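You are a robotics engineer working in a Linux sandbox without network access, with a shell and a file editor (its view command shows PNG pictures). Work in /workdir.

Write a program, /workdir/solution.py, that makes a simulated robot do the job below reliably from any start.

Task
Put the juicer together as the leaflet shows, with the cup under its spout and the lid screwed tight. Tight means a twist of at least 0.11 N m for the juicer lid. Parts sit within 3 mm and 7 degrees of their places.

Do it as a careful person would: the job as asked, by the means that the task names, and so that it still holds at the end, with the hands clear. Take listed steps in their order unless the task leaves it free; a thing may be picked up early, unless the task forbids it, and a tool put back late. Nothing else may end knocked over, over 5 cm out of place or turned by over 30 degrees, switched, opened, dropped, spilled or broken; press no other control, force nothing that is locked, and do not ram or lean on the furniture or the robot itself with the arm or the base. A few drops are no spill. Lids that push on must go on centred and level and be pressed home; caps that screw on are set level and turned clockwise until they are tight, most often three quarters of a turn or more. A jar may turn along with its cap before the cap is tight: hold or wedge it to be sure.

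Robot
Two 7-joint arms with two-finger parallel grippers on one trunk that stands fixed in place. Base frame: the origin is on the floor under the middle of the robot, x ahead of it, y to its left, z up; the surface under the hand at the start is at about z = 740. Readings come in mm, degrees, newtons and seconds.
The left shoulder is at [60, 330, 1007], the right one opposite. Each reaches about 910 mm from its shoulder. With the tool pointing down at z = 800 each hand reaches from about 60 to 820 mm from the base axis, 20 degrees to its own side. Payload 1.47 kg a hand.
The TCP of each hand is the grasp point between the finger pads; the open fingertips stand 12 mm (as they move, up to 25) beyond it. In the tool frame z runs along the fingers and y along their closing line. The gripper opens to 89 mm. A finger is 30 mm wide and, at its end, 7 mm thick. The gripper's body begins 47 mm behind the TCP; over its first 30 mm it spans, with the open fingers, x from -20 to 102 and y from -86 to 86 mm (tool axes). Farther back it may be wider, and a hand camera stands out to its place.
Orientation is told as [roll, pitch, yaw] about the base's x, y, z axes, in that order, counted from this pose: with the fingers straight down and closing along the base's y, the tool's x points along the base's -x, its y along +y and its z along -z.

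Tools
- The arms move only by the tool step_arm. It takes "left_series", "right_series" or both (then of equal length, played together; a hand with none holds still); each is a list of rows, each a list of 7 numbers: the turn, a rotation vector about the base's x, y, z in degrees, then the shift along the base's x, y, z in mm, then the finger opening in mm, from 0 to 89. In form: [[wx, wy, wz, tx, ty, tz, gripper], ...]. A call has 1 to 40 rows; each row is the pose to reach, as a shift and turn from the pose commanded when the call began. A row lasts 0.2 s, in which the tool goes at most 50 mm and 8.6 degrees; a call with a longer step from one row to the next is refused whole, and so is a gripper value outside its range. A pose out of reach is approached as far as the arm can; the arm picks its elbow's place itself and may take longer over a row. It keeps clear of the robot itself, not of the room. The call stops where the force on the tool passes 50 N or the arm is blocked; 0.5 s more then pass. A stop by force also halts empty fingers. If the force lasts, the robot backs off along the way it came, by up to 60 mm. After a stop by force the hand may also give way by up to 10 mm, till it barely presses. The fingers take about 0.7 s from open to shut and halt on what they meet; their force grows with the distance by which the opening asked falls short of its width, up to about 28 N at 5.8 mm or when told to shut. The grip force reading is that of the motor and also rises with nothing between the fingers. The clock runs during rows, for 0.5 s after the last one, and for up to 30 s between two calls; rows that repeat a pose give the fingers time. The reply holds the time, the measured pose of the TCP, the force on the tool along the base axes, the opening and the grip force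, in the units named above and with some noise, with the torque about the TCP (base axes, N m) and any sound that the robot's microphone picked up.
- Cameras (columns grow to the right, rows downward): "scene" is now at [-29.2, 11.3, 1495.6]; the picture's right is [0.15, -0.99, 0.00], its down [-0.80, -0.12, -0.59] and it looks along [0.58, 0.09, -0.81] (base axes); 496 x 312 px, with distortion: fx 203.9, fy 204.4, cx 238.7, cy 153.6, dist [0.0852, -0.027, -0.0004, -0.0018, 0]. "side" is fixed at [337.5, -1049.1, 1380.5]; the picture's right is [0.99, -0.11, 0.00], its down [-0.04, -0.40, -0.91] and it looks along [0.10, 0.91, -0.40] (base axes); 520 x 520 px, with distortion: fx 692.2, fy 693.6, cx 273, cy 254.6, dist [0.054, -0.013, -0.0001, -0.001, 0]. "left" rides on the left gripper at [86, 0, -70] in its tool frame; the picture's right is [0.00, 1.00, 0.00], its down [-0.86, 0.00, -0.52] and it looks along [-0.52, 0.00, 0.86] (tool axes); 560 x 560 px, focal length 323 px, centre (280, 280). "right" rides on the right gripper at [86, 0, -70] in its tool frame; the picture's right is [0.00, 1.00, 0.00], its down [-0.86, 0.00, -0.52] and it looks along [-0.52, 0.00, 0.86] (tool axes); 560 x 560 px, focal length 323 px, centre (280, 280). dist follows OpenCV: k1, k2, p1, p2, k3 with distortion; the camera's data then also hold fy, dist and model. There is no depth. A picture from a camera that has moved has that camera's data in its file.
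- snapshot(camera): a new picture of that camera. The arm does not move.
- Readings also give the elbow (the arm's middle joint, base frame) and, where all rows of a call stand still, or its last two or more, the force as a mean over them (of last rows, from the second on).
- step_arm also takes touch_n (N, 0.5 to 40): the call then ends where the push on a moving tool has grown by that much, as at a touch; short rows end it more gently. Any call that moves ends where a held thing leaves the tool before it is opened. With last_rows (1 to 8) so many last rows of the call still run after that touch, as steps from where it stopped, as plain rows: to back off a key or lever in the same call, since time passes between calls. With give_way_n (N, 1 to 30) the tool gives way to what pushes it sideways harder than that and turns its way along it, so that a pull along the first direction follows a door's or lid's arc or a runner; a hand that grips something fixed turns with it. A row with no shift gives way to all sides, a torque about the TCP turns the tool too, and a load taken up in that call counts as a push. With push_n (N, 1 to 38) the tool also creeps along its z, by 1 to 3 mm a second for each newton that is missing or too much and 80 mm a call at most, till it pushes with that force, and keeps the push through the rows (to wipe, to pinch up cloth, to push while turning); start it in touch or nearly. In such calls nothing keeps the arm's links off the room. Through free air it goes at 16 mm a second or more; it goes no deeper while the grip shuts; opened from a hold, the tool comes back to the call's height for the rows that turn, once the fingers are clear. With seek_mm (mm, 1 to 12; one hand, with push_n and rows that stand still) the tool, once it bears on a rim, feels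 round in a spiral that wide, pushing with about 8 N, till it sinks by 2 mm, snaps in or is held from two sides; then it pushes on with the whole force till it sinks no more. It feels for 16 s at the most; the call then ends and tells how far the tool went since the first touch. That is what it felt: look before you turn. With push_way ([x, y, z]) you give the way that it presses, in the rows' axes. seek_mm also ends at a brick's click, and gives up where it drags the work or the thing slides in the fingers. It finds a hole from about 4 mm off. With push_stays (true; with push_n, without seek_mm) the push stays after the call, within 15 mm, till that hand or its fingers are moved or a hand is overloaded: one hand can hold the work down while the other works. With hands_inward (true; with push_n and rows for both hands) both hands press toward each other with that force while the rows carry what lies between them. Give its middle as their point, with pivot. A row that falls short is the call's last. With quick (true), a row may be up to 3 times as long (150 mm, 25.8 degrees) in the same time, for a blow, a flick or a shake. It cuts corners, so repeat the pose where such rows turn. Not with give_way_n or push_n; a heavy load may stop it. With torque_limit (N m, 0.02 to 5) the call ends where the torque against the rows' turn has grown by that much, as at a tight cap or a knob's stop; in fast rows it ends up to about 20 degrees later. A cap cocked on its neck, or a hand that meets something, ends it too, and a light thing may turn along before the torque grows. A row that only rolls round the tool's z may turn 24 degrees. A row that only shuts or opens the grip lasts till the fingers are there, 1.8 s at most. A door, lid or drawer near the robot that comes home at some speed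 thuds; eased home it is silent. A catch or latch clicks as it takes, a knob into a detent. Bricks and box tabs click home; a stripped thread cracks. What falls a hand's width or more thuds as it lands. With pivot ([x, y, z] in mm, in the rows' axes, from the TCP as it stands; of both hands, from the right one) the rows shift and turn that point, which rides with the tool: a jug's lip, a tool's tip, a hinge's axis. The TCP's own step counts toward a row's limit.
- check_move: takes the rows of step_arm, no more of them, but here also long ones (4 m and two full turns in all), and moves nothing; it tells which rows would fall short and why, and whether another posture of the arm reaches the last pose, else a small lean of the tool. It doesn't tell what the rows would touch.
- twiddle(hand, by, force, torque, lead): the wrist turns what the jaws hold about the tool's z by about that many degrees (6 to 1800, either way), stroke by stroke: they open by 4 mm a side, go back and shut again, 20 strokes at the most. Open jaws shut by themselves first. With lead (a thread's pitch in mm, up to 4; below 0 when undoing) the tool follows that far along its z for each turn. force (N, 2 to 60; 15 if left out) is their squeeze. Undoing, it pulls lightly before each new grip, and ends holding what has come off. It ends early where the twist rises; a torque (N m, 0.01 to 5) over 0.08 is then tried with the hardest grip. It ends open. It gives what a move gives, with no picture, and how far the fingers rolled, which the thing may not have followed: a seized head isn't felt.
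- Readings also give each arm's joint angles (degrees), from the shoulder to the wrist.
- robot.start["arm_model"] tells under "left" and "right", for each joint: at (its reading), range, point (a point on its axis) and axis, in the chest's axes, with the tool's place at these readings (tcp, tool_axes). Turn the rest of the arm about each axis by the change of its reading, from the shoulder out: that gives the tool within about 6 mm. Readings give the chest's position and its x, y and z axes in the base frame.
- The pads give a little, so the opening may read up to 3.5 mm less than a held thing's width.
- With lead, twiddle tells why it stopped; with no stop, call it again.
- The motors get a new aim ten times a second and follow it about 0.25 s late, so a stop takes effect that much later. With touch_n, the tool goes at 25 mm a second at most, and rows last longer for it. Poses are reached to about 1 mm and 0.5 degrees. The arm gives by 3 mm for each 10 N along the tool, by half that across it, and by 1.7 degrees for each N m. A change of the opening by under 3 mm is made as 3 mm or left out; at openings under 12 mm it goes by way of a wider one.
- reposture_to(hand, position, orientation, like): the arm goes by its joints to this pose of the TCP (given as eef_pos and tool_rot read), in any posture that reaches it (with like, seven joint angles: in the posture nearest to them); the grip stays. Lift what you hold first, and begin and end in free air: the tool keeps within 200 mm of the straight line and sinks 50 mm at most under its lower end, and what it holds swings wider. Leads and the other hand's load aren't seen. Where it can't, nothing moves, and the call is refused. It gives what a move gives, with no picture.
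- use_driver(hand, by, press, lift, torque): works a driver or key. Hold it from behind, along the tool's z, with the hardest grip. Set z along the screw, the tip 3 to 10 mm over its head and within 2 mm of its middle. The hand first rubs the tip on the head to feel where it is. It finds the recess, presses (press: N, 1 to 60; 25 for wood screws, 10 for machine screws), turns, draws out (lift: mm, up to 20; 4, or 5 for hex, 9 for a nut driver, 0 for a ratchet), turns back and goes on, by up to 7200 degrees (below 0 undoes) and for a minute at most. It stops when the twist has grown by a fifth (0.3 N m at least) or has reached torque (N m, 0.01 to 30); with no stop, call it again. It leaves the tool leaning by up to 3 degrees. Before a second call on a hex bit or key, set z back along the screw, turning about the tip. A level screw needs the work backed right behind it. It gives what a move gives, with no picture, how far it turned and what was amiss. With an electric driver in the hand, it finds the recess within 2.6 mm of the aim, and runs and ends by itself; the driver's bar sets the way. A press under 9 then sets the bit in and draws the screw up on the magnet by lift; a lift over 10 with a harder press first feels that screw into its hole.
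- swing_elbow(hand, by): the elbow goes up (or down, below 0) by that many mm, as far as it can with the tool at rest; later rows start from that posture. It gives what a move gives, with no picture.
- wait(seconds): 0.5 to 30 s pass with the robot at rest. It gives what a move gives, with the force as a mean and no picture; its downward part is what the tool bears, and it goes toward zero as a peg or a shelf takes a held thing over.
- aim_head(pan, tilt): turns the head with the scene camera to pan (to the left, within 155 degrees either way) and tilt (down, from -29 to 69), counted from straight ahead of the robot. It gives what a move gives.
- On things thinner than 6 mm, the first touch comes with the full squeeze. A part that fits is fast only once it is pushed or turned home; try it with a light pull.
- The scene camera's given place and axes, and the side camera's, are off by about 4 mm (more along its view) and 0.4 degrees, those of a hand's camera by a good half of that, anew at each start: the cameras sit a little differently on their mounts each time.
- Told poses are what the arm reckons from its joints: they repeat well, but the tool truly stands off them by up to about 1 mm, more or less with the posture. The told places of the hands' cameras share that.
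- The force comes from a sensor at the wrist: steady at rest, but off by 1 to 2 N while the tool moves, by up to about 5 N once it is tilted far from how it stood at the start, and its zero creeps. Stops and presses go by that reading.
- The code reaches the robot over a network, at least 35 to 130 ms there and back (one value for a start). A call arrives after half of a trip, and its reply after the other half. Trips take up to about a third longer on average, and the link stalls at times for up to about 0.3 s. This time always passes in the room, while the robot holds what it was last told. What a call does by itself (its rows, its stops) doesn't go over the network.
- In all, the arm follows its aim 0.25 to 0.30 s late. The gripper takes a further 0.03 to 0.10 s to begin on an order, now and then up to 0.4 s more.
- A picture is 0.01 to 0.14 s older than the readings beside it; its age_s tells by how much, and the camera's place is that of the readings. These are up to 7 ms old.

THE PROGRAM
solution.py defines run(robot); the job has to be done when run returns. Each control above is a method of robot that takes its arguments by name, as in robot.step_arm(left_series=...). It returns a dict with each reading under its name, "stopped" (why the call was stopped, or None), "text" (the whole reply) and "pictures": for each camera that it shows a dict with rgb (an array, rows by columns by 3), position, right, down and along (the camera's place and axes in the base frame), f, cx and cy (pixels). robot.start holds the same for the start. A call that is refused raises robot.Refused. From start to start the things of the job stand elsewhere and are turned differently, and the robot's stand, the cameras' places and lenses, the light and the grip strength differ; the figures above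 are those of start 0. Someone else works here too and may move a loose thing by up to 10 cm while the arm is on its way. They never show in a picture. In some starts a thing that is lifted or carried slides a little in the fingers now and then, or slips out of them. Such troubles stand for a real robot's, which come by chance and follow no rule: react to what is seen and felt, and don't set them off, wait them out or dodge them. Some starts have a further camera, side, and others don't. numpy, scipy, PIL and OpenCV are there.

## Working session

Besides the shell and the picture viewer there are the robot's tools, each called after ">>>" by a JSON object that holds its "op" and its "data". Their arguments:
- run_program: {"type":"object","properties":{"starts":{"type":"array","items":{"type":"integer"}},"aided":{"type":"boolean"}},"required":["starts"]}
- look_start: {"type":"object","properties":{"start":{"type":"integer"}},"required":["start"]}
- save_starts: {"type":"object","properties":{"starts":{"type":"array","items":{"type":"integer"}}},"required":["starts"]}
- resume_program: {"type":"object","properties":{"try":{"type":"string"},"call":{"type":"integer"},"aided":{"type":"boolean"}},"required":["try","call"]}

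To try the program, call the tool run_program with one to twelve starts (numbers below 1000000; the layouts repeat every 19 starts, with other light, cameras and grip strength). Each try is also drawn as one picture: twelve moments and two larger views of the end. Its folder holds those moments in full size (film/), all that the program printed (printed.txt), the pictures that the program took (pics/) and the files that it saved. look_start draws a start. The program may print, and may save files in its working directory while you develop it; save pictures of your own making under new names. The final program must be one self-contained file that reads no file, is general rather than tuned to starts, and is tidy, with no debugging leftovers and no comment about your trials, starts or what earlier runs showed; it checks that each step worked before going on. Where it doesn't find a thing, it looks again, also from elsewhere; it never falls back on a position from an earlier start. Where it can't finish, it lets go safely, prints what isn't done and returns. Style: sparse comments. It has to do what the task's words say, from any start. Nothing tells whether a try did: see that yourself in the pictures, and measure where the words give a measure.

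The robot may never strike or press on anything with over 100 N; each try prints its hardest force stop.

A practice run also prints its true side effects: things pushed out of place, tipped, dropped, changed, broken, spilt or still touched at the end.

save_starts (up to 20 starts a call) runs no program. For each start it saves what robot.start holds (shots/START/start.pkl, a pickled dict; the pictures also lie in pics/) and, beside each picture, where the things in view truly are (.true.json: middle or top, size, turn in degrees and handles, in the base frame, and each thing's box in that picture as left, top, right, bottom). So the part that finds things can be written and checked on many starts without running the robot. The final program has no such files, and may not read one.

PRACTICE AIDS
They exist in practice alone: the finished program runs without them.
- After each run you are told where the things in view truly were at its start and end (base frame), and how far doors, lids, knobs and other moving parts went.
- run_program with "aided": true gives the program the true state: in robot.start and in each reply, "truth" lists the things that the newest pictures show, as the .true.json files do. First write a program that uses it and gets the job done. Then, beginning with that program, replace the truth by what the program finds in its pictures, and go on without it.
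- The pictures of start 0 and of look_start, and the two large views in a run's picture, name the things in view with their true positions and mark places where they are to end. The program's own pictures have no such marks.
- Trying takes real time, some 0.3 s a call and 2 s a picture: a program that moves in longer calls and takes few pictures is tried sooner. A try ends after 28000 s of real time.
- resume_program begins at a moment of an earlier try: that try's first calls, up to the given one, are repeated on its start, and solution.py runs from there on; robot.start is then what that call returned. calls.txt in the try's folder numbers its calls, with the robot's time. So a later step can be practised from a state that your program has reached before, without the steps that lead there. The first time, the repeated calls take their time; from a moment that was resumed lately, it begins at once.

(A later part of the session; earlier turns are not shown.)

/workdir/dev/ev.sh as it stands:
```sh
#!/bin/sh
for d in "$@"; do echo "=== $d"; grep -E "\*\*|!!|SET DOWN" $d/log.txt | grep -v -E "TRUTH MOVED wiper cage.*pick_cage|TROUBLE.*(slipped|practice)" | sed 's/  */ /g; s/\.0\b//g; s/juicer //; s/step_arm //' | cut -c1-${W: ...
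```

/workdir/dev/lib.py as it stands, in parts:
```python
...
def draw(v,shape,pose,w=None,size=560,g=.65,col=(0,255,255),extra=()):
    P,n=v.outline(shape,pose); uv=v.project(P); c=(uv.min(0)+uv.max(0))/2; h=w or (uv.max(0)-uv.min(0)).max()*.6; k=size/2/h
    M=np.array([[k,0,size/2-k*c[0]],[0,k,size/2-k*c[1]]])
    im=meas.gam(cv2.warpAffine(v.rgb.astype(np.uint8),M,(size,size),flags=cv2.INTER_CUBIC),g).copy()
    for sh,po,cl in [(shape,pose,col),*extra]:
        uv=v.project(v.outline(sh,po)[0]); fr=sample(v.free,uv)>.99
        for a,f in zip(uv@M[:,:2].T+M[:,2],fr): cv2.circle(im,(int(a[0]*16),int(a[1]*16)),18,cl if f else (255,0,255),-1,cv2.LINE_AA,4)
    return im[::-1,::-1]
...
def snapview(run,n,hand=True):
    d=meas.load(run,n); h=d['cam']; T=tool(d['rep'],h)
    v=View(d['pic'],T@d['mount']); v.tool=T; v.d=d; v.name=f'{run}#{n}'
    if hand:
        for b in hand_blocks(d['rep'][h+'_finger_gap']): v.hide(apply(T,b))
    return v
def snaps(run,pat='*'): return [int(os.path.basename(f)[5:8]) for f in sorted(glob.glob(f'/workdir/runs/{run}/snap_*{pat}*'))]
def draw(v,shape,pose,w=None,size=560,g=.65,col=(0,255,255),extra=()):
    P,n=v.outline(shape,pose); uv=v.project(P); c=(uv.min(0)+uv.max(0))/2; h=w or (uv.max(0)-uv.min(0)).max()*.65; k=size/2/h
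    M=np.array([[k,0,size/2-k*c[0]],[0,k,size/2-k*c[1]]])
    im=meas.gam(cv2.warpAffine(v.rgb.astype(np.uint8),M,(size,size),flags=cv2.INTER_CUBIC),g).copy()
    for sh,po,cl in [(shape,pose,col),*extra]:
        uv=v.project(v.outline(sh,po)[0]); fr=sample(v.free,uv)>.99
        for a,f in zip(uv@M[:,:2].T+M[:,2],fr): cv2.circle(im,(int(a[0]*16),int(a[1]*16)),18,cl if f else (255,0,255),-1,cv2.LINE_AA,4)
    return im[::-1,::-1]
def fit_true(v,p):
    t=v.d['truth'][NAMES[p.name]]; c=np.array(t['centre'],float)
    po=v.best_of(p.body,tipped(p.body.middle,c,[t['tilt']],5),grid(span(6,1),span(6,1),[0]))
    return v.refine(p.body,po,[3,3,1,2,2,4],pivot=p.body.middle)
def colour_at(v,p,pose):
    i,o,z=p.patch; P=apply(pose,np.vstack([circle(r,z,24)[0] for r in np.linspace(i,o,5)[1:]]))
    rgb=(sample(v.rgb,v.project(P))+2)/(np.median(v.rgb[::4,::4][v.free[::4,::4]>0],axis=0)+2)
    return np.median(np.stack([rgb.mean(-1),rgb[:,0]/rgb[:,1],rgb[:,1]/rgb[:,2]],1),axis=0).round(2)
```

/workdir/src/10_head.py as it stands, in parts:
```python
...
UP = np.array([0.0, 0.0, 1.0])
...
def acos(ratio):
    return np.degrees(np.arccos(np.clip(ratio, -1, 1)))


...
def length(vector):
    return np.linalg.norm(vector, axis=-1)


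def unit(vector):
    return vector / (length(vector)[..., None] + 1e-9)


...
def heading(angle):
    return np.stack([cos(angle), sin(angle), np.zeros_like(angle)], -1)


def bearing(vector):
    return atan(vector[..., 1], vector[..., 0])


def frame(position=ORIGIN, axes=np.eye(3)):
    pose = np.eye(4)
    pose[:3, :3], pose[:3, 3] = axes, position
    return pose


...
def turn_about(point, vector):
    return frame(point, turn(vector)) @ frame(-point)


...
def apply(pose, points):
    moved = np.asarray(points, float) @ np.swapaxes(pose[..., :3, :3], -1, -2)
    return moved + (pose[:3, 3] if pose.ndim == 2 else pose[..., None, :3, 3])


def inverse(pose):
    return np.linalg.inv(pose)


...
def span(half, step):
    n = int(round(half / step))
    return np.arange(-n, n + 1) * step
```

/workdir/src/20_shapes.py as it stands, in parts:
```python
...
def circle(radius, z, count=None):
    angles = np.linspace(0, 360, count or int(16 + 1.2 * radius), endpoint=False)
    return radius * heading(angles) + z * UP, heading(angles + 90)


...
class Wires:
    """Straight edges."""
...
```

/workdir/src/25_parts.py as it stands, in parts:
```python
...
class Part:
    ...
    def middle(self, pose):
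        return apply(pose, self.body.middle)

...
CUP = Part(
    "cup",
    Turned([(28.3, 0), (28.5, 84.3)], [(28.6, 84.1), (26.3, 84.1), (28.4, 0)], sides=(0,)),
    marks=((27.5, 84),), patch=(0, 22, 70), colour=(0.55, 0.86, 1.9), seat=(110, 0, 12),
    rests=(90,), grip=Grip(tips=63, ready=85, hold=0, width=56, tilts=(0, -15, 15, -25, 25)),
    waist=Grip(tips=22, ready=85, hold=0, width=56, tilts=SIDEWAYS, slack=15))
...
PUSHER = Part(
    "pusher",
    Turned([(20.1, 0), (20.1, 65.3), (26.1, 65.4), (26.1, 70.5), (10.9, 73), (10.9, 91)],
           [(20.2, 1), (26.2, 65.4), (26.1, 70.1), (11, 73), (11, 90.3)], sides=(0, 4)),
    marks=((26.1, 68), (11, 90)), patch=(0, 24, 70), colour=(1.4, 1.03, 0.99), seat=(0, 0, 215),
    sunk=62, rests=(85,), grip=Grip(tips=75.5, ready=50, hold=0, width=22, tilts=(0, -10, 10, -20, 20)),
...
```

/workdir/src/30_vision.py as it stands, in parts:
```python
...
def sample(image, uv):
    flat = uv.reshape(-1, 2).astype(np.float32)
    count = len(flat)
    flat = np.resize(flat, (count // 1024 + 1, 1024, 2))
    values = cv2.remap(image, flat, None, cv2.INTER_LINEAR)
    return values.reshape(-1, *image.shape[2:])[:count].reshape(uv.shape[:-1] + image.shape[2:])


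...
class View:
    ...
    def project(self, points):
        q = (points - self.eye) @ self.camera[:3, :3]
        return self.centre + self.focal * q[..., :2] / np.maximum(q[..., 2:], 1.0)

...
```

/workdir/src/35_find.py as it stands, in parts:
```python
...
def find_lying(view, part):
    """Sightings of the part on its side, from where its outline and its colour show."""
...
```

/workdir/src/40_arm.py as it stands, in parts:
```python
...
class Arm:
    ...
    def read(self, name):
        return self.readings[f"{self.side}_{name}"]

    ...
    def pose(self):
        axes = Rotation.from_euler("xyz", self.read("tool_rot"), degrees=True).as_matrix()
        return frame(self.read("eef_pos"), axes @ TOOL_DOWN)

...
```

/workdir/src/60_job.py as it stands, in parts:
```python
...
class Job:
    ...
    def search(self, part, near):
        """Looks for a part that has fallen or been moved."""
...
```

View /tmp/a.png

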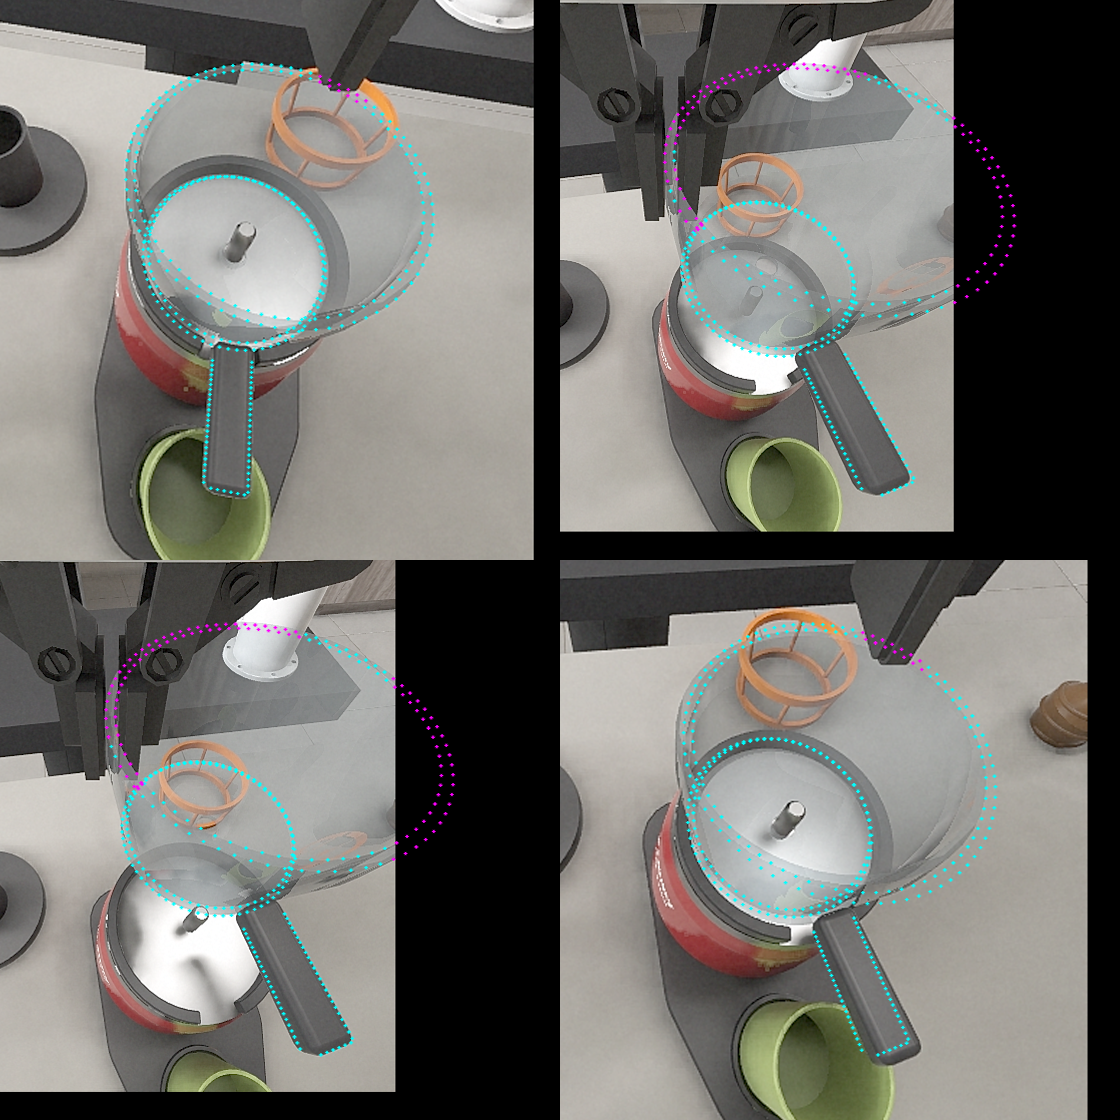

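```bash
cd /workdir && sed 's/  */ /g; s/np.float64//g; s/array//g' runs/024_start16/log.txt | awk -F'[[ ]' '($2>=43 && $2<=135) || ($2>=433 && $2<=526)' | cut -c1-210
```

```text
[43 86s] ** TRUTH MOVED juice cup [471.0, -177.0, 769.0] -> [467.0, -181.0, 769.0] tilt 90 during step_arm pick_cup r [ 475. -156. 835.]
[43 86s] !! TROUBLE in attempt the cup was dropped for practice #7 sup 0.75/117
[43 86s] RECOVER cup None [ 474.7 -156.4 834.7]
[49 95s] sorted #8 []
[49 95s] sorted #8 [('cup', 0.28, ([ 465., -183., 769.]), 90)]
[52 101s] sorted #9 []
[52 101s] sorted #9 [('cup', 0.28, ([ 465., -183., 769.]), 90)]
[55 107s] sorted #10 [('cup', 0.28, ([ 467., -181., 769.]), 91)]
[55 107s] sorted #10 [('cup', 0.28, ([ 465., -183., 769.]), 90)]
[58 112s] sorted #11 [('cup', 0.28, ([ 467., -181., 769.]), 91)]
[58 112s] sorted #11 [('cup', 0.28, ([ 467., -181., 769.]), 91)]
[61 118s] sorted #12 [('cup', 0.28, ([ 467., -181., 769.]), 91)]
[61 118s] sorted #12 [('cup', 0.28, ([ 467., -181., 769.]), 91)]
[64 123s] sorted #13 [('cup', 0.28, ([ 467., -181., 769.]), 91)]
[64 123s] sorted #13 [('cup', 0.28, ([ 449., -176., 769.]), 97)]
[68 131s] sorted #14 [('cup', 0.28, ([ 467., -181., 769.]), 91)]
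[68 131s] sorted #14 [('cup', 0.28, ([ 449., -176., 769.]), 97)]
[73 144s] sorted #15 [('cup', 0.28, ([ 465., -183., 769.]), 90)]
[73 144s] sorted #15 [('cup', 0.28, ([ 430., -193., 769.]), 82)]
[77 152s] sorted #16 [('cup', 0.28, ([ 465., -183., 769.]), 90)]
[77 152s] sorted #16 [('cup', 0.28, ([ 430., -193., 769.]), 82)]
[80 155s] sorted #17 [('cup', 0.28, ([ 465., -183., 769.]), 90)]
[80 155s] sorted #17 [('cup', 0.28, ([ 439., -150., 768.]), 81)]
[84 163s] sorted #18 [('cup', 0.29, ([ 467., -184., 768.]), 89)]
[84 163s] sorted #18 [('cup', 0.33, ([454., -91., 782.]), 0)]
[86 169s] reposture_to l [ 480.3 120.4 1130. ] F [0.0, -0.1, 0.1] j [ -2. -0. 28. 90. 0. 90. 116.] []
[88 170s] sorted #19 [('cup', 0.58, ([ 467., -184., 768.]), 89)]
[88 170s] ** FOUND #19 cup [ 467. -184. 769.] err [-0.4 -2.8 -0.2] lean 89.4/90
[88 170s] PICK cup right yaw 134 tilt 1 beta 90 room 514 j [ 21. 12. 0. 138. -1. 30. 67.]
[93 191s] locate #20 sup 0.60/163 err [ 0.9 -1.4 -0.2] lean 90.7/90
[93 191s] PICK cup right yaw 141 tilt 32 beta 60 room 510 j [ 32. 17. 0. 133. -49. 44. 115.]
[96 207s] reposture_to r [ 451. -150.1 939.6] F [0.0, 0.8, 0.2] j [ 36. -2. 3. 127. -35. 66. 99.] []
[99 209s] locate #21 sup 0.91/90 err [ 0.3 -0.9 0.1] lean 90.9/90
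[102 212s] locate #22 sup 0.82/90 err [ 0.6 -1.4 -0.1] lean 90.6/90
[108 220s] hold #23 sup 0.43/81 in hand [34.7 0.3 31.4] gap 56.8 err [ 0.8 -1.5 -0.1] lean 90.3/90 j [ 37. 11. -4. 133. -44. 48. 109.]
[108 220s] SET DOWN [420. 160.]
[112 226s] hold #24 sup 0.57/50 in hand [34.9 0.2 31.2] gap 56.8 err [-0.3 -0.7 -0.8] lean 15.7/165 j [ 34. 15. 11. 113. 58. 40. 80.]
[118 239s] PICK cup right yaw -59 tilt 15 beta 15 room 248 j [ 58. 39. 0. 84. -15. 64. -56.]
[120 245s] ** TRUTH MOVED juice cup [420.0, 161.0, 788.0] -> [433.0, 151.0, 788.0] tilt 166 during step_arm pick_cup r [439. 160. 784.]
[120 245s] step_arm r [439.2 159.6 784. ] F [0.2, 0.2, 3.3] j [44. 68. 11. 40. 1. 94. 25.] ['stops so far: 1, the hardest at 56 N', 'stopped in row 20 (right hand): the force on the tool passed its limit at 56 
[120 245s] !! TROUBLE in pick the right arm was stopped #24 sup 0.57/50
[120 245s] RECOVER cup None [439.2 159.6 784. ]
[121 246s] ** TRUTH MOVED juice cup [433.0, 151.0, 788.0] -> [437.0, 152.0, 789.0] tilt 161 during step_arm recover_cup r [446. 161. 782.]
[121 246s] step_arm r [446.2 161.4 782. ] F [0.7, 0.9, 2.6] j [ 46. 79. 10. 20. 1. 104. 25.] ['stops so far: 1, the hardest at 56 N']
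[122 251s] ** TRUTH MOVED juice cup [437.0, 152.0, 789.0] -> [411.0, 140.0, 782.0] tilt 180 during step_arm search_cup r [ 425. 115. 1129.]
[122 251s] step_arm r [ 424.8 114.6 1129.1] F [0.6, 0.6, 0.0] j [ 51. 22. -2. 61. 3. 95. 128.] ['stops so far: 1, the hardest at 56 N']
[123 252s] step_arm r [ 422.4 109.4 1128.4] F [0.0, 0.3, -0.4] j [ 53. 23. -4. 60. 2. 97. 140.] ['stops so far: 1, the hardest at 56 N']
[124 253s] wait r [ 421.8 108.9 1128.8] F [0.0, 0.1, -0.3] j [ 53. 23. -4. 60. 2. 97. 140.] ['stops so far: 1, the hardest at 56 N']
[125 253s] sorted #25 []
[125 253s] sorted #25 [('cup', 0.43, ([412., 138., 782.]), 0)]
[126 260s] step_arm r [ 319.4 -480.4 1128.8] F [0.1, 0.5, -0.6] j [ 26. -44. -33. 119. -22. 99. 136.] ['stops so far: 1, the hardest at 56 N']
[127 262s] reposture_to r [ 320.1 -480. 1127.8] F [0.2, 0.3, 0.0] j [-31. -33. 1. 120. 0. 93. 110.] ['stops so far: 1, the hardest at 56 N']
[128 264s] step_arm l [ 438.7 189.2 1129.2] F [0.1, -0.1, 0.3] j [ -6. -14. 22. 104. 5. 89. 106.] ['stops so far: 1, the hardest at 56 N']
[129 266s] reposture_to l [ 439.4 188.9 1130. ] F [-0.1, -0.1, 0.1] j [ 21. -13. -0. 104. -0. 89. 111.] ['stops so far: 1, the hardest at 56 N']
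[130 267s] wait l [ 439.3 189.1 1130.2] F [-0.2, -0.3, 0.1] j [ 20. -13. -0. 104. -0. 89. 110.] ['stops so far: 1, the hardest at 56 N']
[131 267s] sorted #26 [('cup', 0.43, ([411., 140., 782.]), 0)]
[131 267s] ** FOUND #26 cup [411. 140. 782.] err [ 0.1 -0.2 0.2] lean 0.0/180
[131 267s] PICK cup right yaw -60 tilt 15 beta 15 room 271 j [ 58. 36. 0. 89. -15. 63. -54.]
[132 272s] step_arm l [ 319.3 479.9 1129.7] F [-0.3, -0.3, 0.3] j [ -2. -35. -18. 120. -10. 94. 123.] ['stops so far: 1, the hardest at 56 N']
[133 277s] step_arm r [ 364.1 -136. 1127.9] F [-0.5, 0.0, -0.6] j [ 13. -16. 14. 105. 7. 98. 26.] ['stops so far: 1, the hardest at 56 N']
[134 281s] step_arm r [ 401.8 155.7 1089.3] F [1.2, 0.3, 0.5] j [ 48. 41. 31. 41. -33. 111. -56.] ['stops so far: 1, the hardest at 56 N']
[135 283s] reposture_to r [ 401.6 155.8 1089. ] F [0.4, -0.1, -0.4] j [ 60. 39. 1. 42. -14. 107. -62.] ['stops so far: 1, the hardest at 56 N']
[433 795s] ** TRUTH MOVED food pusher [304.0, 22.0, 788.0] -> [303.0, 20.0, 764.0] tilt 85 during step_arm recover_pusher r [356. 32. 863.]
[433 795s] step_arm r [356.5 32. 863.4] F [-1.0, 0.4, -0.6] j [ 36. 38. 5. 85. 18. 97. -54.] ['stops so far: 1, the hardest at 56 N']
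[434 796s] step_arm r [356.5 31.8 898.2] F [-1.0, 0.0, -1.1] j [ 35. 36. 6. 83. 19. 101. -52.] ['stops so far: 1, the hardest at 56 N']
[435 798s] step_arm r [ 356.7 31.7 1119.2] F [-0.9, 0.0, -0.4] j [ 33. 39. 10. 42. 24. 136. -36.] ['stops so far: 1, the hardest at 56 N']
[436 801s] step_arm r [ 316.7 53.5 1130. ] F [-0.6, 0.6, -1.0] j [ 46. -2. 10. 92. 0. 89. -64.] ['stops so far: 1, the hardest at 56 N']
[437 802s] wait r [ 317.1 53.5 1130.1] F [-1.0, 0.1, -1.0] j [ 46. -2. 10. 92. 0. 89. -64.] ['stops so far: 1, the hardest at 56 N']
[438 802s] sorted #81 []
[438 802s] sorted #81 [('pusher', 0.39, ([843., 51., 764.]), 93)]
[439 813s] step_arm r [ 362.2 27.3 1130.5] F [-0.9, 0.2, -1.0] j [41. -1. 9. 91. 0. 90. 50.] ['stops so far: 1, the hardest at 56 N']
[440 814s] wait r [ 362.2 27.5 1130.3] F [-0.9, 0.2, -0.8] j [41. -1. 9. 91. 0. 90. 50.] ['stops so far: 1, the hardest at 56 N']
[441 814s] sorted #82 []
[441 814s] sorted #82 [('pusher', 0.39, ([843., 51., 764.]), 93)]
[442 821s] step_arm r [ 577.1 -91. 1130.9] F [-0.4, -0.3, -1.7] j [ 29. 24. -7. 58. 3. 98. 143.] ['stops so far: 1, the hardest at 56 N']
[443 822s] wait r [ 577.1 -90.8 1130.4] F [-0.4, 0.3, -1.1] j [ 29. 24. -7. 58. 3. 98. 143.] ['stops so far: 1, the hardest at 56 N']
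[444 822s] sorted #83 [('pusher', 0.36, ([286., 18., 764.]), 100)]
[444 822s] sorted #83 [('pusher', 0.43, ([861., 254., 764.]), 90)]
[445 831s] step_arm r [ 320.1 -480.1 1129.5] F [-0.6, 0.4, -1.1] j [ 14. -39. -27. 119. -17. 96. 130.] ['stops so far: 1, the hardest at 56 N']
[446 833s] reposture_to r [ 320.2 -480. 1129.4] F [-0.3, -0.1, -1.0] j [-30. -33. 0. 120. 0. 93. 110.] ['stops so far: 1, the hardest at 56 N']
[447 836s] step_arm l [ 627.5 285.5 1131.8] F [-0.2, 0.1, 0.1] j [ 1. 23. 5. 59. -2. 98. 156.] ['stops so far: 1, the hardest at 56 N']
[448 837s] wait l [ 627.6 285.4 1131.8] F [-0.2, -0.1, 0.1] j [ 1. 23. 5. 59. -2. 98. 156.] ['stops so far: 1, the hardest at 56 N']
[449 837s] sorted #84 [('pusher', 0.36, ([286., 18., 764.]), 100)]
[449 837s] sorted #84 [('pusher', 0.43, ([861., 254., 764.]), 90)]
[450 848s] step_arm l [ 626.6 266.5 1131.1] F [-0.1, 0.0, 0.0] j [-8. 25. 22. 58. -9. 98. 16.] ['stops so far: 1, the hardest at 56 N']
[451 851s] step_arm l [ 625.1 254.5 1131.1] F [0.0, -0.4, 0.0] j [-16. 27. 37. 59. -16. 99. -74.] ['stops so far: 1, the hardest at 56 N']
[452 852s] reposture_to l [ 624.9 255.5 1132.2] F [-0.1, 0.0, 0.0] j [ 8. 24. -0. 58. 0. 98. -83.] ['stops so far: 1, the hardest at 56 N']
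[453 853s] wait l [ 624.9 255.5 1132. ] F [-0.3, -0.1, -0.1] j [ 8. 24. -0. 58. 0. 98. -83.] ['stops so far: 1, the hardest at 56 N']
[454 853s] sorted #85 [('pusher', 0.36, ([286., 18., 764.]), 100)]
[454 853s] sorted #85 [('pusher', 0.5, ([181., 457., 764.]), 105)]
[455 862s] step_arm l [ 247. 510.1 1131. ] F [-0.3, -0.1, 0.0] j [-21. -42. -13. 124. -8. 97. -2.] ['stops so far: 1, the hardest at 56 N']
[456 862s] wait l [ 247.5 510. 1131.3] F [-0.1, 0.0, 0.0] j [-21. -42. -13. 124. -9. 97. -2.] ['stops so far: 1, the hardest at 56 N']
[457 862s] sorted #86 [('pusher', 0.36, ([286., 18., 764.]), 100)]
[457 862s] sorted #86 [('pusher', 0.5, ([181., 457., 764.]), 105)]
[458 870s] step_arm l [ 205.1 546.1 1131.5] F [0.0, -0.1, 0.1] j [-58. -40. 1. 124. 1. 96. 93.] ['stops so far: 1, the hardest at 56 N']
[459 871s] wait l [ 205. 546.1 1131.6] F [0.0, -0.2, 0.1] j [-58. -40. 1. 124. 1. 96. 93.] ['stops so far: 1, the hardest at 56 N']
[460 871s] sorted #87 [('pusher', 0.36, ([286., 18., 764.]), 100)]
[460 871s] sorted #87 [('pusher', 0.57, ([799., 29., 764.]), 83)]
[461 880s] step_arm l [ 432.5 273.7 1131.6] F [-0.5, -0.1, 0.6] j [-10. -19. 15. 108. 5. 90. 8.] ['stops so far: 1, the hardest at 56 N']
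[462 883s] step_arm l [ 580.4 97. 1131.7] F [-0.5, 0.0, 0.4] j [ 8. 26. 26. 58. -11. 99. -60.] ['stops so far: 1, the hardest at 56 N']
[463 885s] reposture_to l [ 580.3 96.5 1131.2] F [-0.1, 0.0, 0.0] j [ 23. 24. 1. 58. -1. 98. -66.] ['stops so far: 1, the hardest at 56 N']
[464 886s] wait l [ 580.4 96.8 1131.2] F [-0.1, -0.1, 0.1] j [ 23. 24. 2. 58. -1. 98. -66.] ['stops so far: 1, the hardest at 56 N']
[465 886s] sorted #88 [('pusher', 0.36, ([286., 18., 764.]), 100)]
[465 886s] sorted #88 [('pusher', 0.57, ([799., 29., 764.]), 83)]
[466 893s] step_arm l [ 584.3 107.1 1131.7] F [-0.4, 0.0, 0.0] j [ 14. 24. 14. 59. -6. 98. -154.] ['stops so far: 1, the hardest at 56 N']
[467 894s] wait l [ 584.4 107.1 1131.7] F [-0.2, 0.0, 0.1] j [ 14. 24. 14. 59. -6. 98. -154.] ['stops so far: 1, the hardest at 56 N']
[468 894s] sorted #89 [('pusher', 0.36, ([286., 18., 764.]), 100)]
[468 894s] sorted #89 [('pusher', 0.57, ([793., -36., 764.]), 87)]
[469 902s] step_arm l [ 319.8 480.3 1131. ] F [0.0, -0.1, -0.1] j [ -16. -33. -10. 120. -5. 93. -104.] ['stops so far: 1, the hardest at 56 N']
[470 906s] step_arm r [ 592.1 -124.5 1129.9] F [-0.7, -0.5, -0.5] j [ 7. 25. 23. 58. -10. 98. 26.] ['stops so far: 1, the hardest at 56 N']
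[471 908s] reposture_to r [ 591.9 -125.2 1130.3] F [-0.4, -0.1, -1.4] j [21. 23. 0. 59. -0. 98. 21.] ['stops so far: 1, the hardest at 56 N']
[472 909s] wait r [ 591.9 -125. 1130.2] F [-0.3, 0.1, -1.1] j [21. 23. 0. 59. -0. 98. 21.] ['stops so far: 1, the hardest at 56 N']
[473 909s] sorted #90 [('pusher', 0.36, ([286., 18., 764.]), 100)]
[473 909s] sorted #90 [('pusher', 0.57, ([793., -36., 764.]), 87)]
[474 917s] step_arm r [ 319.5 -480.8 1129.8] F [-0.6, -0.1, -1.3] j [ -1. -35. -19. 119. -11. 95. 33.] ['stops so far: 1, the hardest at 56 N']
[475 922s] step_arm l [ 459.2 410. 1131.6] F [-0.1, 0.0, -0.5] j [-35. -13. 20. 103. 4. 90. 52.] ['stops so far: 1, the hardest at 56 N']
[476 923s] step_arm l [ 480.3 400.9 1131.4] F [-0.1, -0.1, 0.0] j [-36. -10. 24. 99. 4. 90. 77.] ['stops so far: 1, the hardest at 56 N']
[477 924s] reposture_to l [ 480.2 399.6 1131.1] F [-0.2, 0.0, 0.0] j [ -9. -9. -0. 100. -0. 89. 80.] ['stops so far: 1, the hardest at 56 N']
[478 925s] wait l [ 480.1 400.2 1131.2] F [-0.3, -0.1, 0.1] j [ -9. -9. -0. 100. -0. 89. 80.] ['stops so far: 1, the hardest at 56 N']
[479 925s] sorted #91 [('pusher', 0.36, ([286., 18., 764.]), 100)]
[479 925s] sorted #91 [('pusher', 0.57, ([793., -36., 764.]), 87)]
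[480 935s] step_arm l [ 480.5 120.3 1131.1] F [0.2, -0.1, 0.1] j [ 6. -0. 21. 90. 0. 90. 116.] ['stops so far: 1, the hardest at 56 N']
[481 937s] reposture_to l [ 480.7 120.4 1131. ] F [0.0, 0.1, -0.1] j [ 6. -0. 21. 90. -0. 90. 116.] ['stops so far: 1, the hardest at 56 N']
[482 938s] wait l [ 480.8 120.4 1131. ] F [0.0, 0.0, 0.0] j [ 6. -0. 21. 90. -0. 90. 116.] ['stops so far: 1, the hardest at 56 N']
[483 938s] sorted #92 [('pusher', 0.49, ([815., 140., 764.]), 96)]
[483 938s] ** FOUND #92 pusher [815. 140. 769.] err [511.8 119.8 4.6] lean 96.2/85
[483 938s] PICK pusher left yaw 84 tilt 33 beta 70 room 129 j [ 20. 68. 0. 49. -37. 51. -60.]
[484 954s] step_arm l [677.7 122.7 839.9] F [0.0, -0.3, 0.2] j [ 17. 63. 20. 41. -32. 93. -2.] ['stops so far: 1, the hardest at 56 N']
[485 956s] step_arm l [690.8 122.8 765.3] F [0.7, -0.9, 2.2] j [ 18. 70. 18. 41. -34. 86. -7.] ['stops so far: 2, the hardest at 56 N', 'stopped in row 4 (left hand): the force on the tool passed its limit at 5
[485 956s] !! TROUBLE in pick the left arm was stopped #92 sup 0.65/138
[485 956s] RECOVER pusher None [690.8 122.8 765.3]
[486 957s] step_arm l [692.7 109.6 763.4] F [-1.3, 1.1, 2.9] j [ 21. 77. 18. 29. -34. 90. -9.] ['stops so far: 2, the hardest at 56 N']
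[487 958s] step_arm l [699. 100.2 751.1] F [2.4, 1.7, 5.7] j [ 22. 81. 18. 22. -32. 90. -10.] ['stops so far: 3, the hardest at 56 N', 'stopped in row 2 (left hand): the force on the tool passed its limit at 56
[487 958s] !! TROUBLE in survey the left arm was stopped #92 sup 0.65/138
[487 958s] RECOVER pusher None [699. 100.2 751.1]
[488 959s] step_arm l [697.4 98.9 751.4] F [0.6, 3.0, 5.8] j [ 22. 82. 17. 21. -32. 90. -10.] ['stops so far: 3, the hardest at 56 N']
[489 960s] step_arm l [704.8 96.1 750.3] F [1.8, 1.5, 5.7] j [ 22. 80. 16. 24. -30. 87. -8.] ['stops so far: 4, the hardest at 68 N', 'stopped in row 3 (left hand): the force on the tool passed its limit at 68 
[489 960s] !! TROUBLE in survey the left arm was stopped #92 sup 0.65/138
[489 960s] RECOVER pusher None [704.8 96.1 750.3]
[490 961s] step_arm l [703.3 93.6 750. ] F [2.2, 2.5, 5.7] j [ 23. 82. 15. 21. -29. 88. -9.] ['stops so far: 4, the hardest at 68 N']
[491 962s] step_arm l [708.2 92.2 750.7] F [0.2, 1.9, 6.3] j [ 23. 81. 14. 22. -28. 87. -8.] ['stops so far: 5, the hardest at 68 N', 'stopped in row 3 (left hand): the force on the tool passed its limit at 50 
[491 962s] !! TROUBLE in survey the left arm was stopped #92 sup 0.65/138
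[491 962s] RECOVER pusher None [708.2 92.2 750.7]
[492 963s] step_arm l [705.6 89.5 750.1] F [1.3, 3.0, 5.8] j [ 23. 82. 14. 21. -28. 87. -8.] ['stops so far: 5, the hardest at 68 N']
[493 964s] step_arm l [710.4 88. 750.3] F [1.5, 1.7, 5.4] j [ 23. 81. 13. 22. -27. 86. -6.] ['stops so far: 6, the hardest at 68 N', 'stopped in row 3 (left hand): the force on the tool passed its limit at 52 N
[493 964s] !! TROUBLE in survey the left arm was stopped #92 sup 0.65/138
[493 964s] RECOVER pusher None [710.4 88. 750.3]
[494 965s] step_arm l [709.4 84.3 750. ] F [0.1, 3.2, 6.4] j [ 24. 82. 13. 20. -27. 86. -6.] ['stops so far: 6, the hardest at 68 N']
[495 966s] step_arm l [715.9 82.4 750.2] F [1.0, 2.0, 5.8] j [ 23. 80. 12. 25. -26. 83. -5.] ['stops so far: 7, the hardest at 68 N', 'stopped in row 3 (left hand): the force on the tool passed its limit at 56 
[495 966s] !! TROUBLE in survey the left arm was stopped #92 sup 0.65/138
[495 966s] RECOVER pusher None [715.9 82.4 750.2]
[496 968s] step_arm l [713. 75.1 748.4] F [-0.2, 3.8, 6.4] j [ 25. 83. 6. 19. -20. 84. -6.] ['stops so far: 7, the hardest at 68 N']
[497 968s] step_arm l [713. 75.1 748.3] F [-0.4, 3.9, 6.5] j [ 25. 83. 6. 19. -20. 84. -6.] ['stops so far: 7, the hardest at 68 N']
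[498 972s] reposture_to l [ 598.8 144.5 1129.8] F [-0.1, -0.1, -0.1] j [ 19. 23. -1. 60. 0. 97. 139.] ['stops so far: 7, the hardest at 68 N']
[499 973s] wait l [ 598.9 144.4 1129.7] F [0.2, 0.0, -0.2] j [ 20. 23. -1. 59. 0. 97. 139.] ['stops so far: 7, the hardest at 68 N']
[500 973s] sorted #93 []
[500 973s] sorted #93 [('pusher', 0.65, ([830., 42., 764.]), 81)]
[501 984s] step_arm l [ 589.4 119.5 1130.1] F [0.1, 0.0, 0.2] j [10. 24. 18. 59. -7. 98. 0.] ['stops so far: 7, the hardest at 68 N']
[502 987s] step_arm l [ 584.9 108.9 1129.9] F [-0.1, -0.3, -0.1] j [ 6. 25. 27. 59. -11. 98. -61.] ['stops so far: 7, the hardest at 68 N']
[503 988s] reposture_to l [ 585.2 108.1 1129.9] F [-0.1, 0.0, 0.1] j [ 22. 24. 1. 59. -0. 98. -67.] ['stops so far: 7, the hardest at 68 N']
[504 989s] wait l [ 585.2 108.1 1129.9] F [0.1, -0.2, -0.1] j [ 22. 24. 1. 59. -0. 98. -67.] ['stops so far: 7, the hardest at 68 N']
[505 989s] sorted #94 []
[505 989s] sorted #94 [('pusher', 0.65, ([830., 42., 764.]), 81)]
[506 998s] step_arm l [ 319.4 481.3 1129.4] F [0.2, -0.2, -0.4] j [ -1. -35. -19. 119. -11. 94. -57.] ['stops so far: 7, the hardest at 68 N']
[507 1001s] step_arm r [ 578.1 -93. 1130.8] F [0.2, 0.2, -0.9] j [ 14. 24. 17. 59. -6. 98. 148.] ['stops so far: 7, the hardest at 68 N']
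[508 1002s] wait r [ 578.1 -92.5 1130.2] F [-0.2, -0.2, -0.7] j [ 14. 24. 17. 60. -6. 97. 148.] ['stops so far: 7, the hardest at 68 N']
[509 1002s] sorted #95 []
[509 1002s] sorted #95 [('pusher', 0.65, ([830., 42., 764.]), 81)]
[510 1013s] step_arm r [ 574.3 -83.9 1129.4] F [-0.4, -0.5, -0.7] j [ 4. 27. 34. 58. -15. 99. 7.] ['stops so far: 7, the hardest at 68 N']
[511 1018s] step_arm r [ 569.5 -74.2 1129.7] F [-0.5, 0.2, -0.8] j [ -7. 32. 58. 59. -27. 101. -132.] ['stops so far: 7, the hardest at 68 N']
[512 1018s] step_arm r [ 569.5 -73.9 1130.2] F [-0.5, 0.1, -0.9] j [ -8. 34. 62. 58. -30. 102. -138.] ['stops so far: 7, the hardest at 68 N']
[513 1020s] reposture_to r [ 569.3 -73.8 1130. ] F [-0.5, -0.3, -1.0] j [ 25. 23. 2. 59. -1. 97. -153.] ['stops so far: 7, the hardest at 68 N']
[514 1021s] wait r [ 569.4 -73.9 1129.9] F [-0.6, -0.3, -1.2] j [ 25. 23. 2. 59. -1. 97. -153.] ['stops so far: 7, the hardest at 68 N']
[515 1021s] sorted #96 [('pusher', 0.29, ([ 810., -202., 786.]), 0)]
[515 1021s] sorted #96 [('pusher', 0.65, ([303., 21., 765.]), 85)]
[516 1028s] step_arm r [ 276.8 5.5 1129.9] F [-0.4, -0.2, -1.4] j [ 38. -15. 16. 105. 4. 89. -156.] ['stops so far: 7, the hardest at 68 N']
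[517 1030s] wait r [ 277.2 5.7 1130.1] F [-0.7, -0.3, -0.9] j [ 38. -15. 16. 105. 4. 89. -156.] ['stops so far: 7, the hardest at 68 N']
[518 1030s] sorted #97 [('pusher', 0.29, ([ 810., -202., 786.]), 0)]
[518 1030s] sorted #97 [('pusher', 0.65, ([303., 21., 765.]), 85)]
[519 1041s] step_arm r [ 303.2 50.5 1129.9] F [-0.3, -0.3, -0.9] j [ 29. -4. 27. 94. 2. 90. -34.] ['stops so far: 7, the hardest at 68 N']
[520 1042s] reposture_to r [ 303.3 50.5 1130.1] F [-0.4, -0.1, -1.0] j [ 57. -4. 0. 94. 0. 90. -33.] ['stops so far: 7, the hardest at 68 N']
[521 1043s] wait r [ 303.2 50.5 1130.3] F [-0.2, -0.3, -1.1] j [ 57. -4. 0. 94. 0. 90. -33.] ['stops so far: 7, the hardest at 68 N']
[522 1043s] sorted #98 [('pusher', 0.29, ([ 810., -202., 786.]), 0)]
[522 1043s] sorted #98 [('pusher', 0.56, ([850., 31., 764.]), 103)]
[523 1052s] step_arm r [ 581.4 -100.1 1130.1] F [-0.2, -0.5, -1.0] j [ 34. 24. -16. 59. 7. 98. 20.] ['stops so far: 7, the hardest at 68 N']
[524 1054s] wait r [ 581.2 -100.2 1129.6] F [-0.6, -0.5, -1.1] j [ 34. 24. -16. 59. 7. 98. 20.] ['stops so far: 7, the hardest at 68 N']
[525 1054s] sorted #99 [('pusher', 0.54, ([303., 21., 765.]), 85)]
[525 1054s] ** FOUND #99 pusher [303. 21. 764.] err [0. 0.8 0.4] lean 85.4/85
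[525 1054s] PICK pusher left yaw -171 tilt 25 beta 60 room 489 j [ 43. 17. 0. 130. 24. 53. 34.]
[526 1072s] step_arm r [ 319.3 -479.6 1129.9] F [-0.3, -0.2, -1.6] j [ 19. -41. -30. 119. -19. 98. 43.] ['stops so far: 7, the hardest at 68 N']
```

```bash
cd /workdir && cat > /tmp/t3.py <<'E'
exec(open('/workdir/dev/lib.py').read())
ims=[]
for n in (81,82,83,97,98):
    v=snapview('024_start16',n); f=fit_true(v,PUSHER); print(n,round(f.support,2),f.count,colour_at(v,PUSHER,f.pose),[(round(float(s.merit),2),PUSHER.middle(s.pose).round().tolist()[:2]) for s in find_lying(v,PUSHER)])
    ims.append(draw(v,PUSHER.body,f.pose,size=280,w=70))
for n in (8,9,18,19,20,21,22):
    v=snapview('024_start16',n); f=fit_true(v,CUP); pose=f.pose
    body, eye = CUP.body, apply(inverse(pose), v.eye)
    way = np.sign(eye[2] - body.middle[2]); end = circle(body.radius / 2, (1 + way) * body.middle[2])[0]; wall = body.middle + body.radius * heading(bearing(eye) + span(50, 10))
    e,w=(np.median(sample(v.rgb, v.project(apply(pose, points))) @ [0, 1, -1]) for points in (end, wall))
    print(n,round(90-acos(way * unit(eye - end.mean(0))[2])),round(e/w,2),(pose[:3,2]*way).round(1))
    ims.append(draw(v,Wires(np.array([[[0,0,0],[0,0,.1]]]),5),f.pose@frame(CUP.body.middle),w=55 if n<20 else 130,size=280))
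cv2.imwrite('/tmp/a.png',np.vstack([np.hstack(ims[k:k+4]) for k in (0,4,8)])[...,::-1])
E
python /tmp/t3.py
```

```text
81 0.75 147 [1.43 1.03 0.99] [(0.35, [104.0, -399.0]), (0.01, [196.0, -217.0]), (0.39, [843.0, 51.0]), (0.2, [203.0, -167.0]), (0.0, [909.0, -122.0])]
82 0.78 153 [1.1  1.01 1.03] [(0.38, [286.0, 18.0]), (0.17, [474.0, 85.0]), (0.24, [111.0, -324.0]), (0.25, [297.0, -326.0]), (0.06, [484.0, -42.0])]
83 0.71 150 [1.07 1.   1.01] [(0.35, [290.0, 16.0]), (0.37, [815.0, -136.0]), (0.43, [861.0, 254.0]), (0.02, [594.0, -115.0]), (0.22, [333.0, 637.0])]
97 0.72 134 [1.72 0.98 0.97] [(0.4, [916.0, -229.0]), (0.45, [897.0, -168.0]), (0.35, [868.0, 180.0]), (0.42, [771.0, -148.0]), (0.3, [290.0, -30.0])]
98 0.77 142 [1.5  1.04 1.03] [(0.23, [120.0, -352.0]), (0.05, [200.0, -212.0]), (0.52, [203.0, -205.0]), (0.21, [282.0, 124.0]), (0.06, [199.0, -211.0])]
8 11 0.35 [-0.7  0.7  0. ]
9 -2 1.07 [ 0.7 -0.7  0. ]
18 33 0.76 [-0.7  0.7 -0. ]
19 22 0.58 [-0.7  0.7 -0. ]
20 16 0.99 [ 0.7 -0.7  0. ]
21 -12 1.12 [ 0.7 -0.7  0. ]
22 -8 1.08 [ 0.7 -0.7  0. ]
```

View /tmp/a.png

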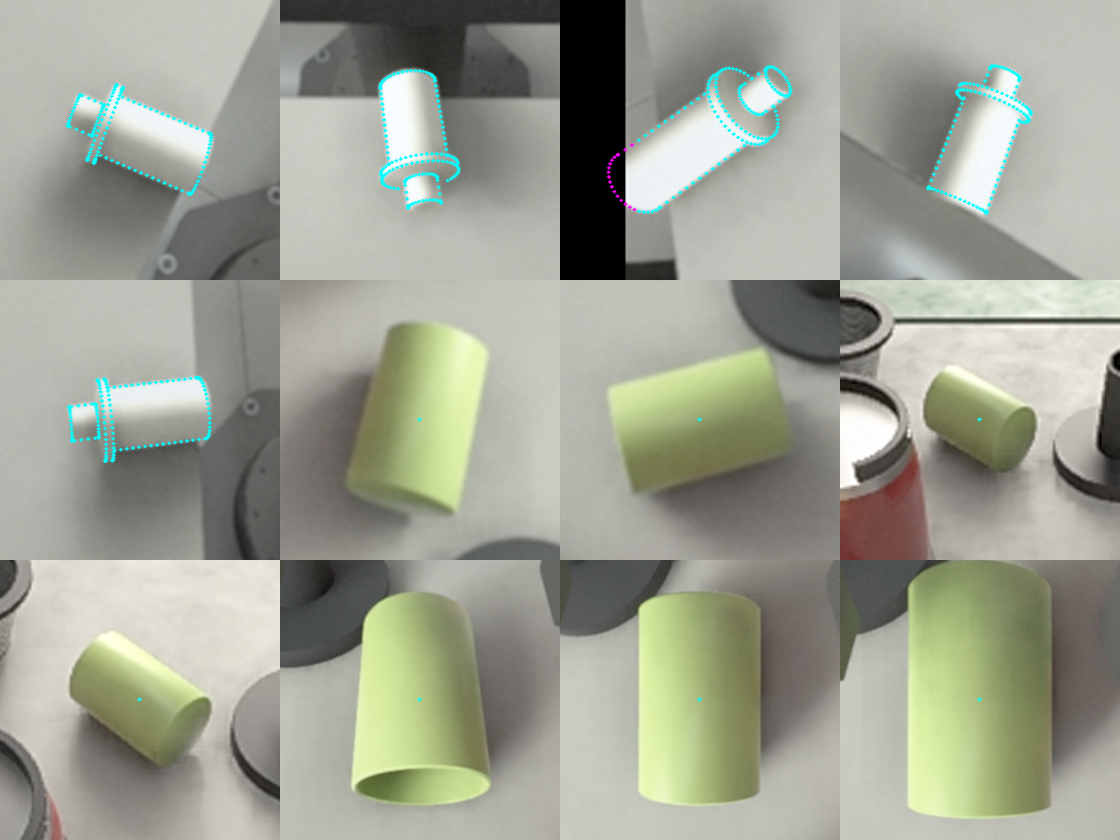

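```bash
cd /workdir && cat > /tmp/t3.py <<'E'
exec(open('/workdir/dev/lib.py').read())
# direction of the mouth per run, known from the pictures
for r,mouth in (('023_start3',(-.6,.8)),('023_start8',(-1,.1)),('021_start7',(.4,.9)),('024_start16',(.7,-.7)),('024_start8',None)):
  rows=[]
  for n in snaps(r)[:40]:
    v=snapview(r,n); t=v.d['truth'].get('juice cup')
    if not t or not 60<t['tilt']<120 or t['centre'][2]>778 or sample(v.free,v.project(np.array([t['centre']],float)))[0]<.5: continue
    f=fit_true(v,CUP)
    if f.support<.6: continue
    pose=f.pose; eye=apply(inverse(pose),v.eye)
    if eye[2]<42: pose=pose@turn_about(CUP.body.middle,(180,0,0)); eye=apply(inverse(pose),v.eye)
    ang=90-acos(unit(eye-84.3*UP)[2])
    if ang<10: continue
    g=lambda P: sample(v.rgb,v.project(apply(pose,P)))
    end=g(np.vstack([circle(r_,84.3)[0] for r_ in (6,12,18)])); wall=g(CUP.body.middle+28*heading(bearing(eye)+span(50,10)))
    end=end[end[:,1]>1.25*end[:,2]]
    if len(end)<30: continue
    rows.append((('M' if pose[:2,2]@mouth>0 else 'F') if mouth else str(round(bearing(pose[:3,2]))),round(ang),round(length(eye)),round(float(np.percentile(end[:,1],20)/np.median(wall[:,1])),2),round(float(np.percentile(end[:,1],20)/np.percentile(wall[:,1],10)),2)))
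  print(r,sorted(set(rows)))
E
python /tmp/t3.py
```

```text
023_start3 [('M', 18, 490, 0.31, 0.41), ('M', 19, 500, 0.42, 0.61), ('M', 20, 504, 0.39, 0.56), ('M', 20, 505, 0.41, 0.61), ('M', 21, 540, 0.32, 0.42), ('M', 24, 533, 0.37, 0.54), ('M', 30, 726, 0.4, 0.58), ('M', 33, 675, 0.37, 0.53), ('M', 35, 651, 0.38, 0.55), ('M', 40, 932, 0.36, 0.58), ('M', 41, 912, 0.36, 0.6), ('M', 44, 875, 0.35, 0.56)]
023_start8 [('M', 11, 496, 0.55, 0.62), ('M', 14, 647, 0.47, 0.64), ('M', 14, 649, 0.49, 0.66), ('M', 15, 458, 0.49, 0.57), ('M', 15, 492, 0.49, 0.58), ('M', 15, 509, 0.45, 0.53), ('M', 15, 510, 0.46, 0.54), ('M', 15, 622, 0.49, 0.69), ('M', 16, 476, 0.44, 0.51)]
021_start7 [('F', 23, 396, 0.61, 0.77), ('F', 25, 597, 0.59, 0.67)]
024_start16 [('F', 11, 463, 0.45, 0.89), ('F', 22, 604, 0.69, 0.93), ('F', 33, 825, 0.73, 0.98), ('M', 16, 189, 0.56, 1.03)]
024_start8 []
```

```bash
cd /workdir && cat > dev/seat.py <<'E'
import re,glob,sys,numpy as np,collections
D=collections.defaultdict(list)
for f in sorted(sum([glob.glob(f'/workdir/runs/{p}_*/log.txt') for p in sys.argv[1:]],[])):
    for l in open(f):
        m=re.search(r'PICK (\w+)',l)
        if m: p=m.group(1)
        m=re.search(r' seated #\d+ sup ([\d.]+)/\d+ \[(.*?)\] err \[(.*?)\] lean ([\d.]+)',l)
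        if m: o=np.array(m.group(2).split(),float); D[p].append([float(m.group(1)),np.hypot(*o[:2]),o[2],float(m.group(4))])
for p,a in D.items():
    a=np.array(a); print(p,len(a),'sup min',a[:,0].min(),'lat med/max',np.median(a[:,1]).round(1),a[:,1].max().round(1),'z',a[:,2].min(),a[:,2].max(),'lean',a[:,3].max())
E
python dev/seat.py 020 022 024; dev/ev.sh runs/024_start8 runs/024_start1 runs/024_start13 runs/024_start5 runs/024_start10 | grep -v "TRUTH MOVED" | cut -c1-130
```

```text
cup 26 sup min 0.59 lat med/max 0.9 2.7 z 0.1 2.2 lean 1.7
bowl 25 sup min 0.6 lat med/max 1.2 2.0 z -2.7 0.4 lean 1.1
cage 25 sup min 0.74 lat med/max 0.6 1.6 z -0.3 0.6 lean 1.1
sieve 25 sup min 0.76 lat med/max 0.5 0.9 z 0.1 1.1 lean 0.7
auger 27 sup min 0.55 lat med/max 1.5 3.9 z -1.7 5.7 lean 3.3
lid 25 sup min 0.51 lat med/max 0.7 2.4 z -2.6 1.1 lean 0.9
pusher 24 sup min 0.57 lat med/max 0.8 3.6 z -0.9 1.8 lean 3.7
=== runs/024_start8
[32 66s] ** INJECTED drop of cup at [628.9 124.8 834.3]
[45 90s] ** FOUND #7 cup [574. 186. 782.] err [-0.1 0.8 0.5] lean 0/0
[86 145s] ** CALL the bowl slipped out of the fingers at [571.1 386. 871.4]
[95 162s] ** FOUND #17 bowl [561. 434. 782.] err [0.2 0.1 0. ] lean 0/0 dyaw -0.3
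[185 304s] ** CALL the auger slipped out of the fingers at [418.3 334.6 862.5]
[194 320s] ** FOUND #36 auger [418. 335. 778.] err [0.2 0.6 0. ] lean 0/0
[211 353s] ** INJECTED drop of auger at [488.2 293.8 809.6]
[220 373s] ** FOUND #41 auger [457. 287. 771.] err [0.4 0.3 0.8] lean 76.8/80
[233 403s] SET DOWN [640. -60.]
[317 558s] ** INJECTED drop of pusher at [ 514.2 -166.9 839.9]
[328 581s] ** FOUND #60 pusher [ 517. -262. 764.] err [1.1 1. 0.5] lean 85.6/85
[342 623s] ** CALL the pusher slipped out of the fingers at [ 457.6 -260.8 816.7]
[354 650s] ** FOUND #64 pusher [ 516. -264. 765.] err [0.6 0.5 0.7] lean 84/85
[370 690s] SET DOWN [ 400. -140.]
[382 711s] !! TROUBLE in pick the left arm was stopped #68 sup 0.83/111
[391 732s] ** FOUND #70 pusher [ 399. -141. 786.] err [-1.6 -0.9 0. ] lean 0/0
=== runs/024_start1
[32 64s] SET DOWN [400. 40.]
[65 119s] ** CALL the cup slipped out of the fingers at [637.5 131.8 949.6]
[77 142s] ** FOUND #13 cup [636. 132. 794.] err [1.7 0.3 0.5] lean 0.5/0
[171 274s] SET DOWN [500. -20.]
[223 355s] ** CALL the auger slipped out of the fingers at [391.3 148.5 949.7]
[232 372s] ** FOUND #43 auger [437. 83. 769.] err [ 0.1 -0.2 -0.2] lean 83.8/85
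[246 407s] SET DOWN [540. -60.]
[327 564s] ** INJECTED drop of pusher at [ 554. -103.5 840.3]
[342 596s] ** FOUND #62 pusher [551. -56. 765.] err [0.1 0.9 0.9] lean 83.8/85
[358 637s] SET DOWN [400. -80.]
[360 644s] ** CALL the pusher slipped out of the fingers at [404.5 -69.9 968.8]
[370 663s] ** FOUND #67 pusher [415. 22. 765.] err [ 1. -0.5 0.9] lean 86.6/85
[386 706s] SET DOWN [500. 0.]
[413 753s] ** CALL the pusher slipped out of the fingers at [ 507.9 -5.1 1010.7]
[429 795s] ** FOUND #77 pusher [593. -36. 764.] err [ 0.2 -0.3 0.4] lean 85.4/85
[444 832s] SET DOWN [500. 0.]
=== runs/024_start13
[59 106s] !! TROUBLE in locate the bowl is not where it was #11 sup 0.15/272
[68 122s] ** FOUND #13 bowl [566. 291. 782.] err [0.6 0.3 0. ] lean 0/0 dyaw 0.8
[160 262s] ** CALL the auger slipped out of the fingers at [459.9 220.6 880.6]
[169 281s] ** FOUND #33 auger [283. 265. 769.] err [ 1.8 -0.6 -1.1] lean 83/80
[182 313s] SET DOWN [380. 120.]
[269 465s] ** INJECTED drop of pusher at [ 468.3 -230.9 839.5]
[280 486s] ** FOUND #53 pusher [ 444. -208. 764.] err [-0.7 2. 0.3] lean 84.6/85
[293 517s] SET DOWN [440. 140.]
=== runs/024_start5
[36 80s] SET DOWN [ 580. -240.]
[178 301s] ** INJECTED drop of auger at [547.4 260.8 809.6]
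[189 322s] ** FOUND #34 auger [531. 236. 769.] err [ 0.8 -2. 1. ] lean 82.2/87
[203 352s] SET DOWN [460. 300.]
[285 498s] ** CALL the pusher slipped out of the fingers at [ 570.4 -168.3 912.1]
[294 519s] ** FOUND #53 pusher [ 668. -161. 786.] err [1.2 1. 0. ] lean 0/0
=== runs/024_start10
[138 218s] ** INJECTED drop of auger at [490.4 262.6 809.9]
[149 238s] ** FOUND #28 auger [454. 267. 770.] err [ 1. -1.2 0.3] lean 78.2/80
[165 274s] SET DOWN [480. 280.]
[254 438s] ** INJECTED drop of pusher at [468.6 -81.2 839.3]
[267 465s] ** FOUND #48 pusher [469. -70. 765.] err [-1.5 -0.6 1.2] lean 83.3/85
[282 504s] SET DOWN [440. 120.]
```

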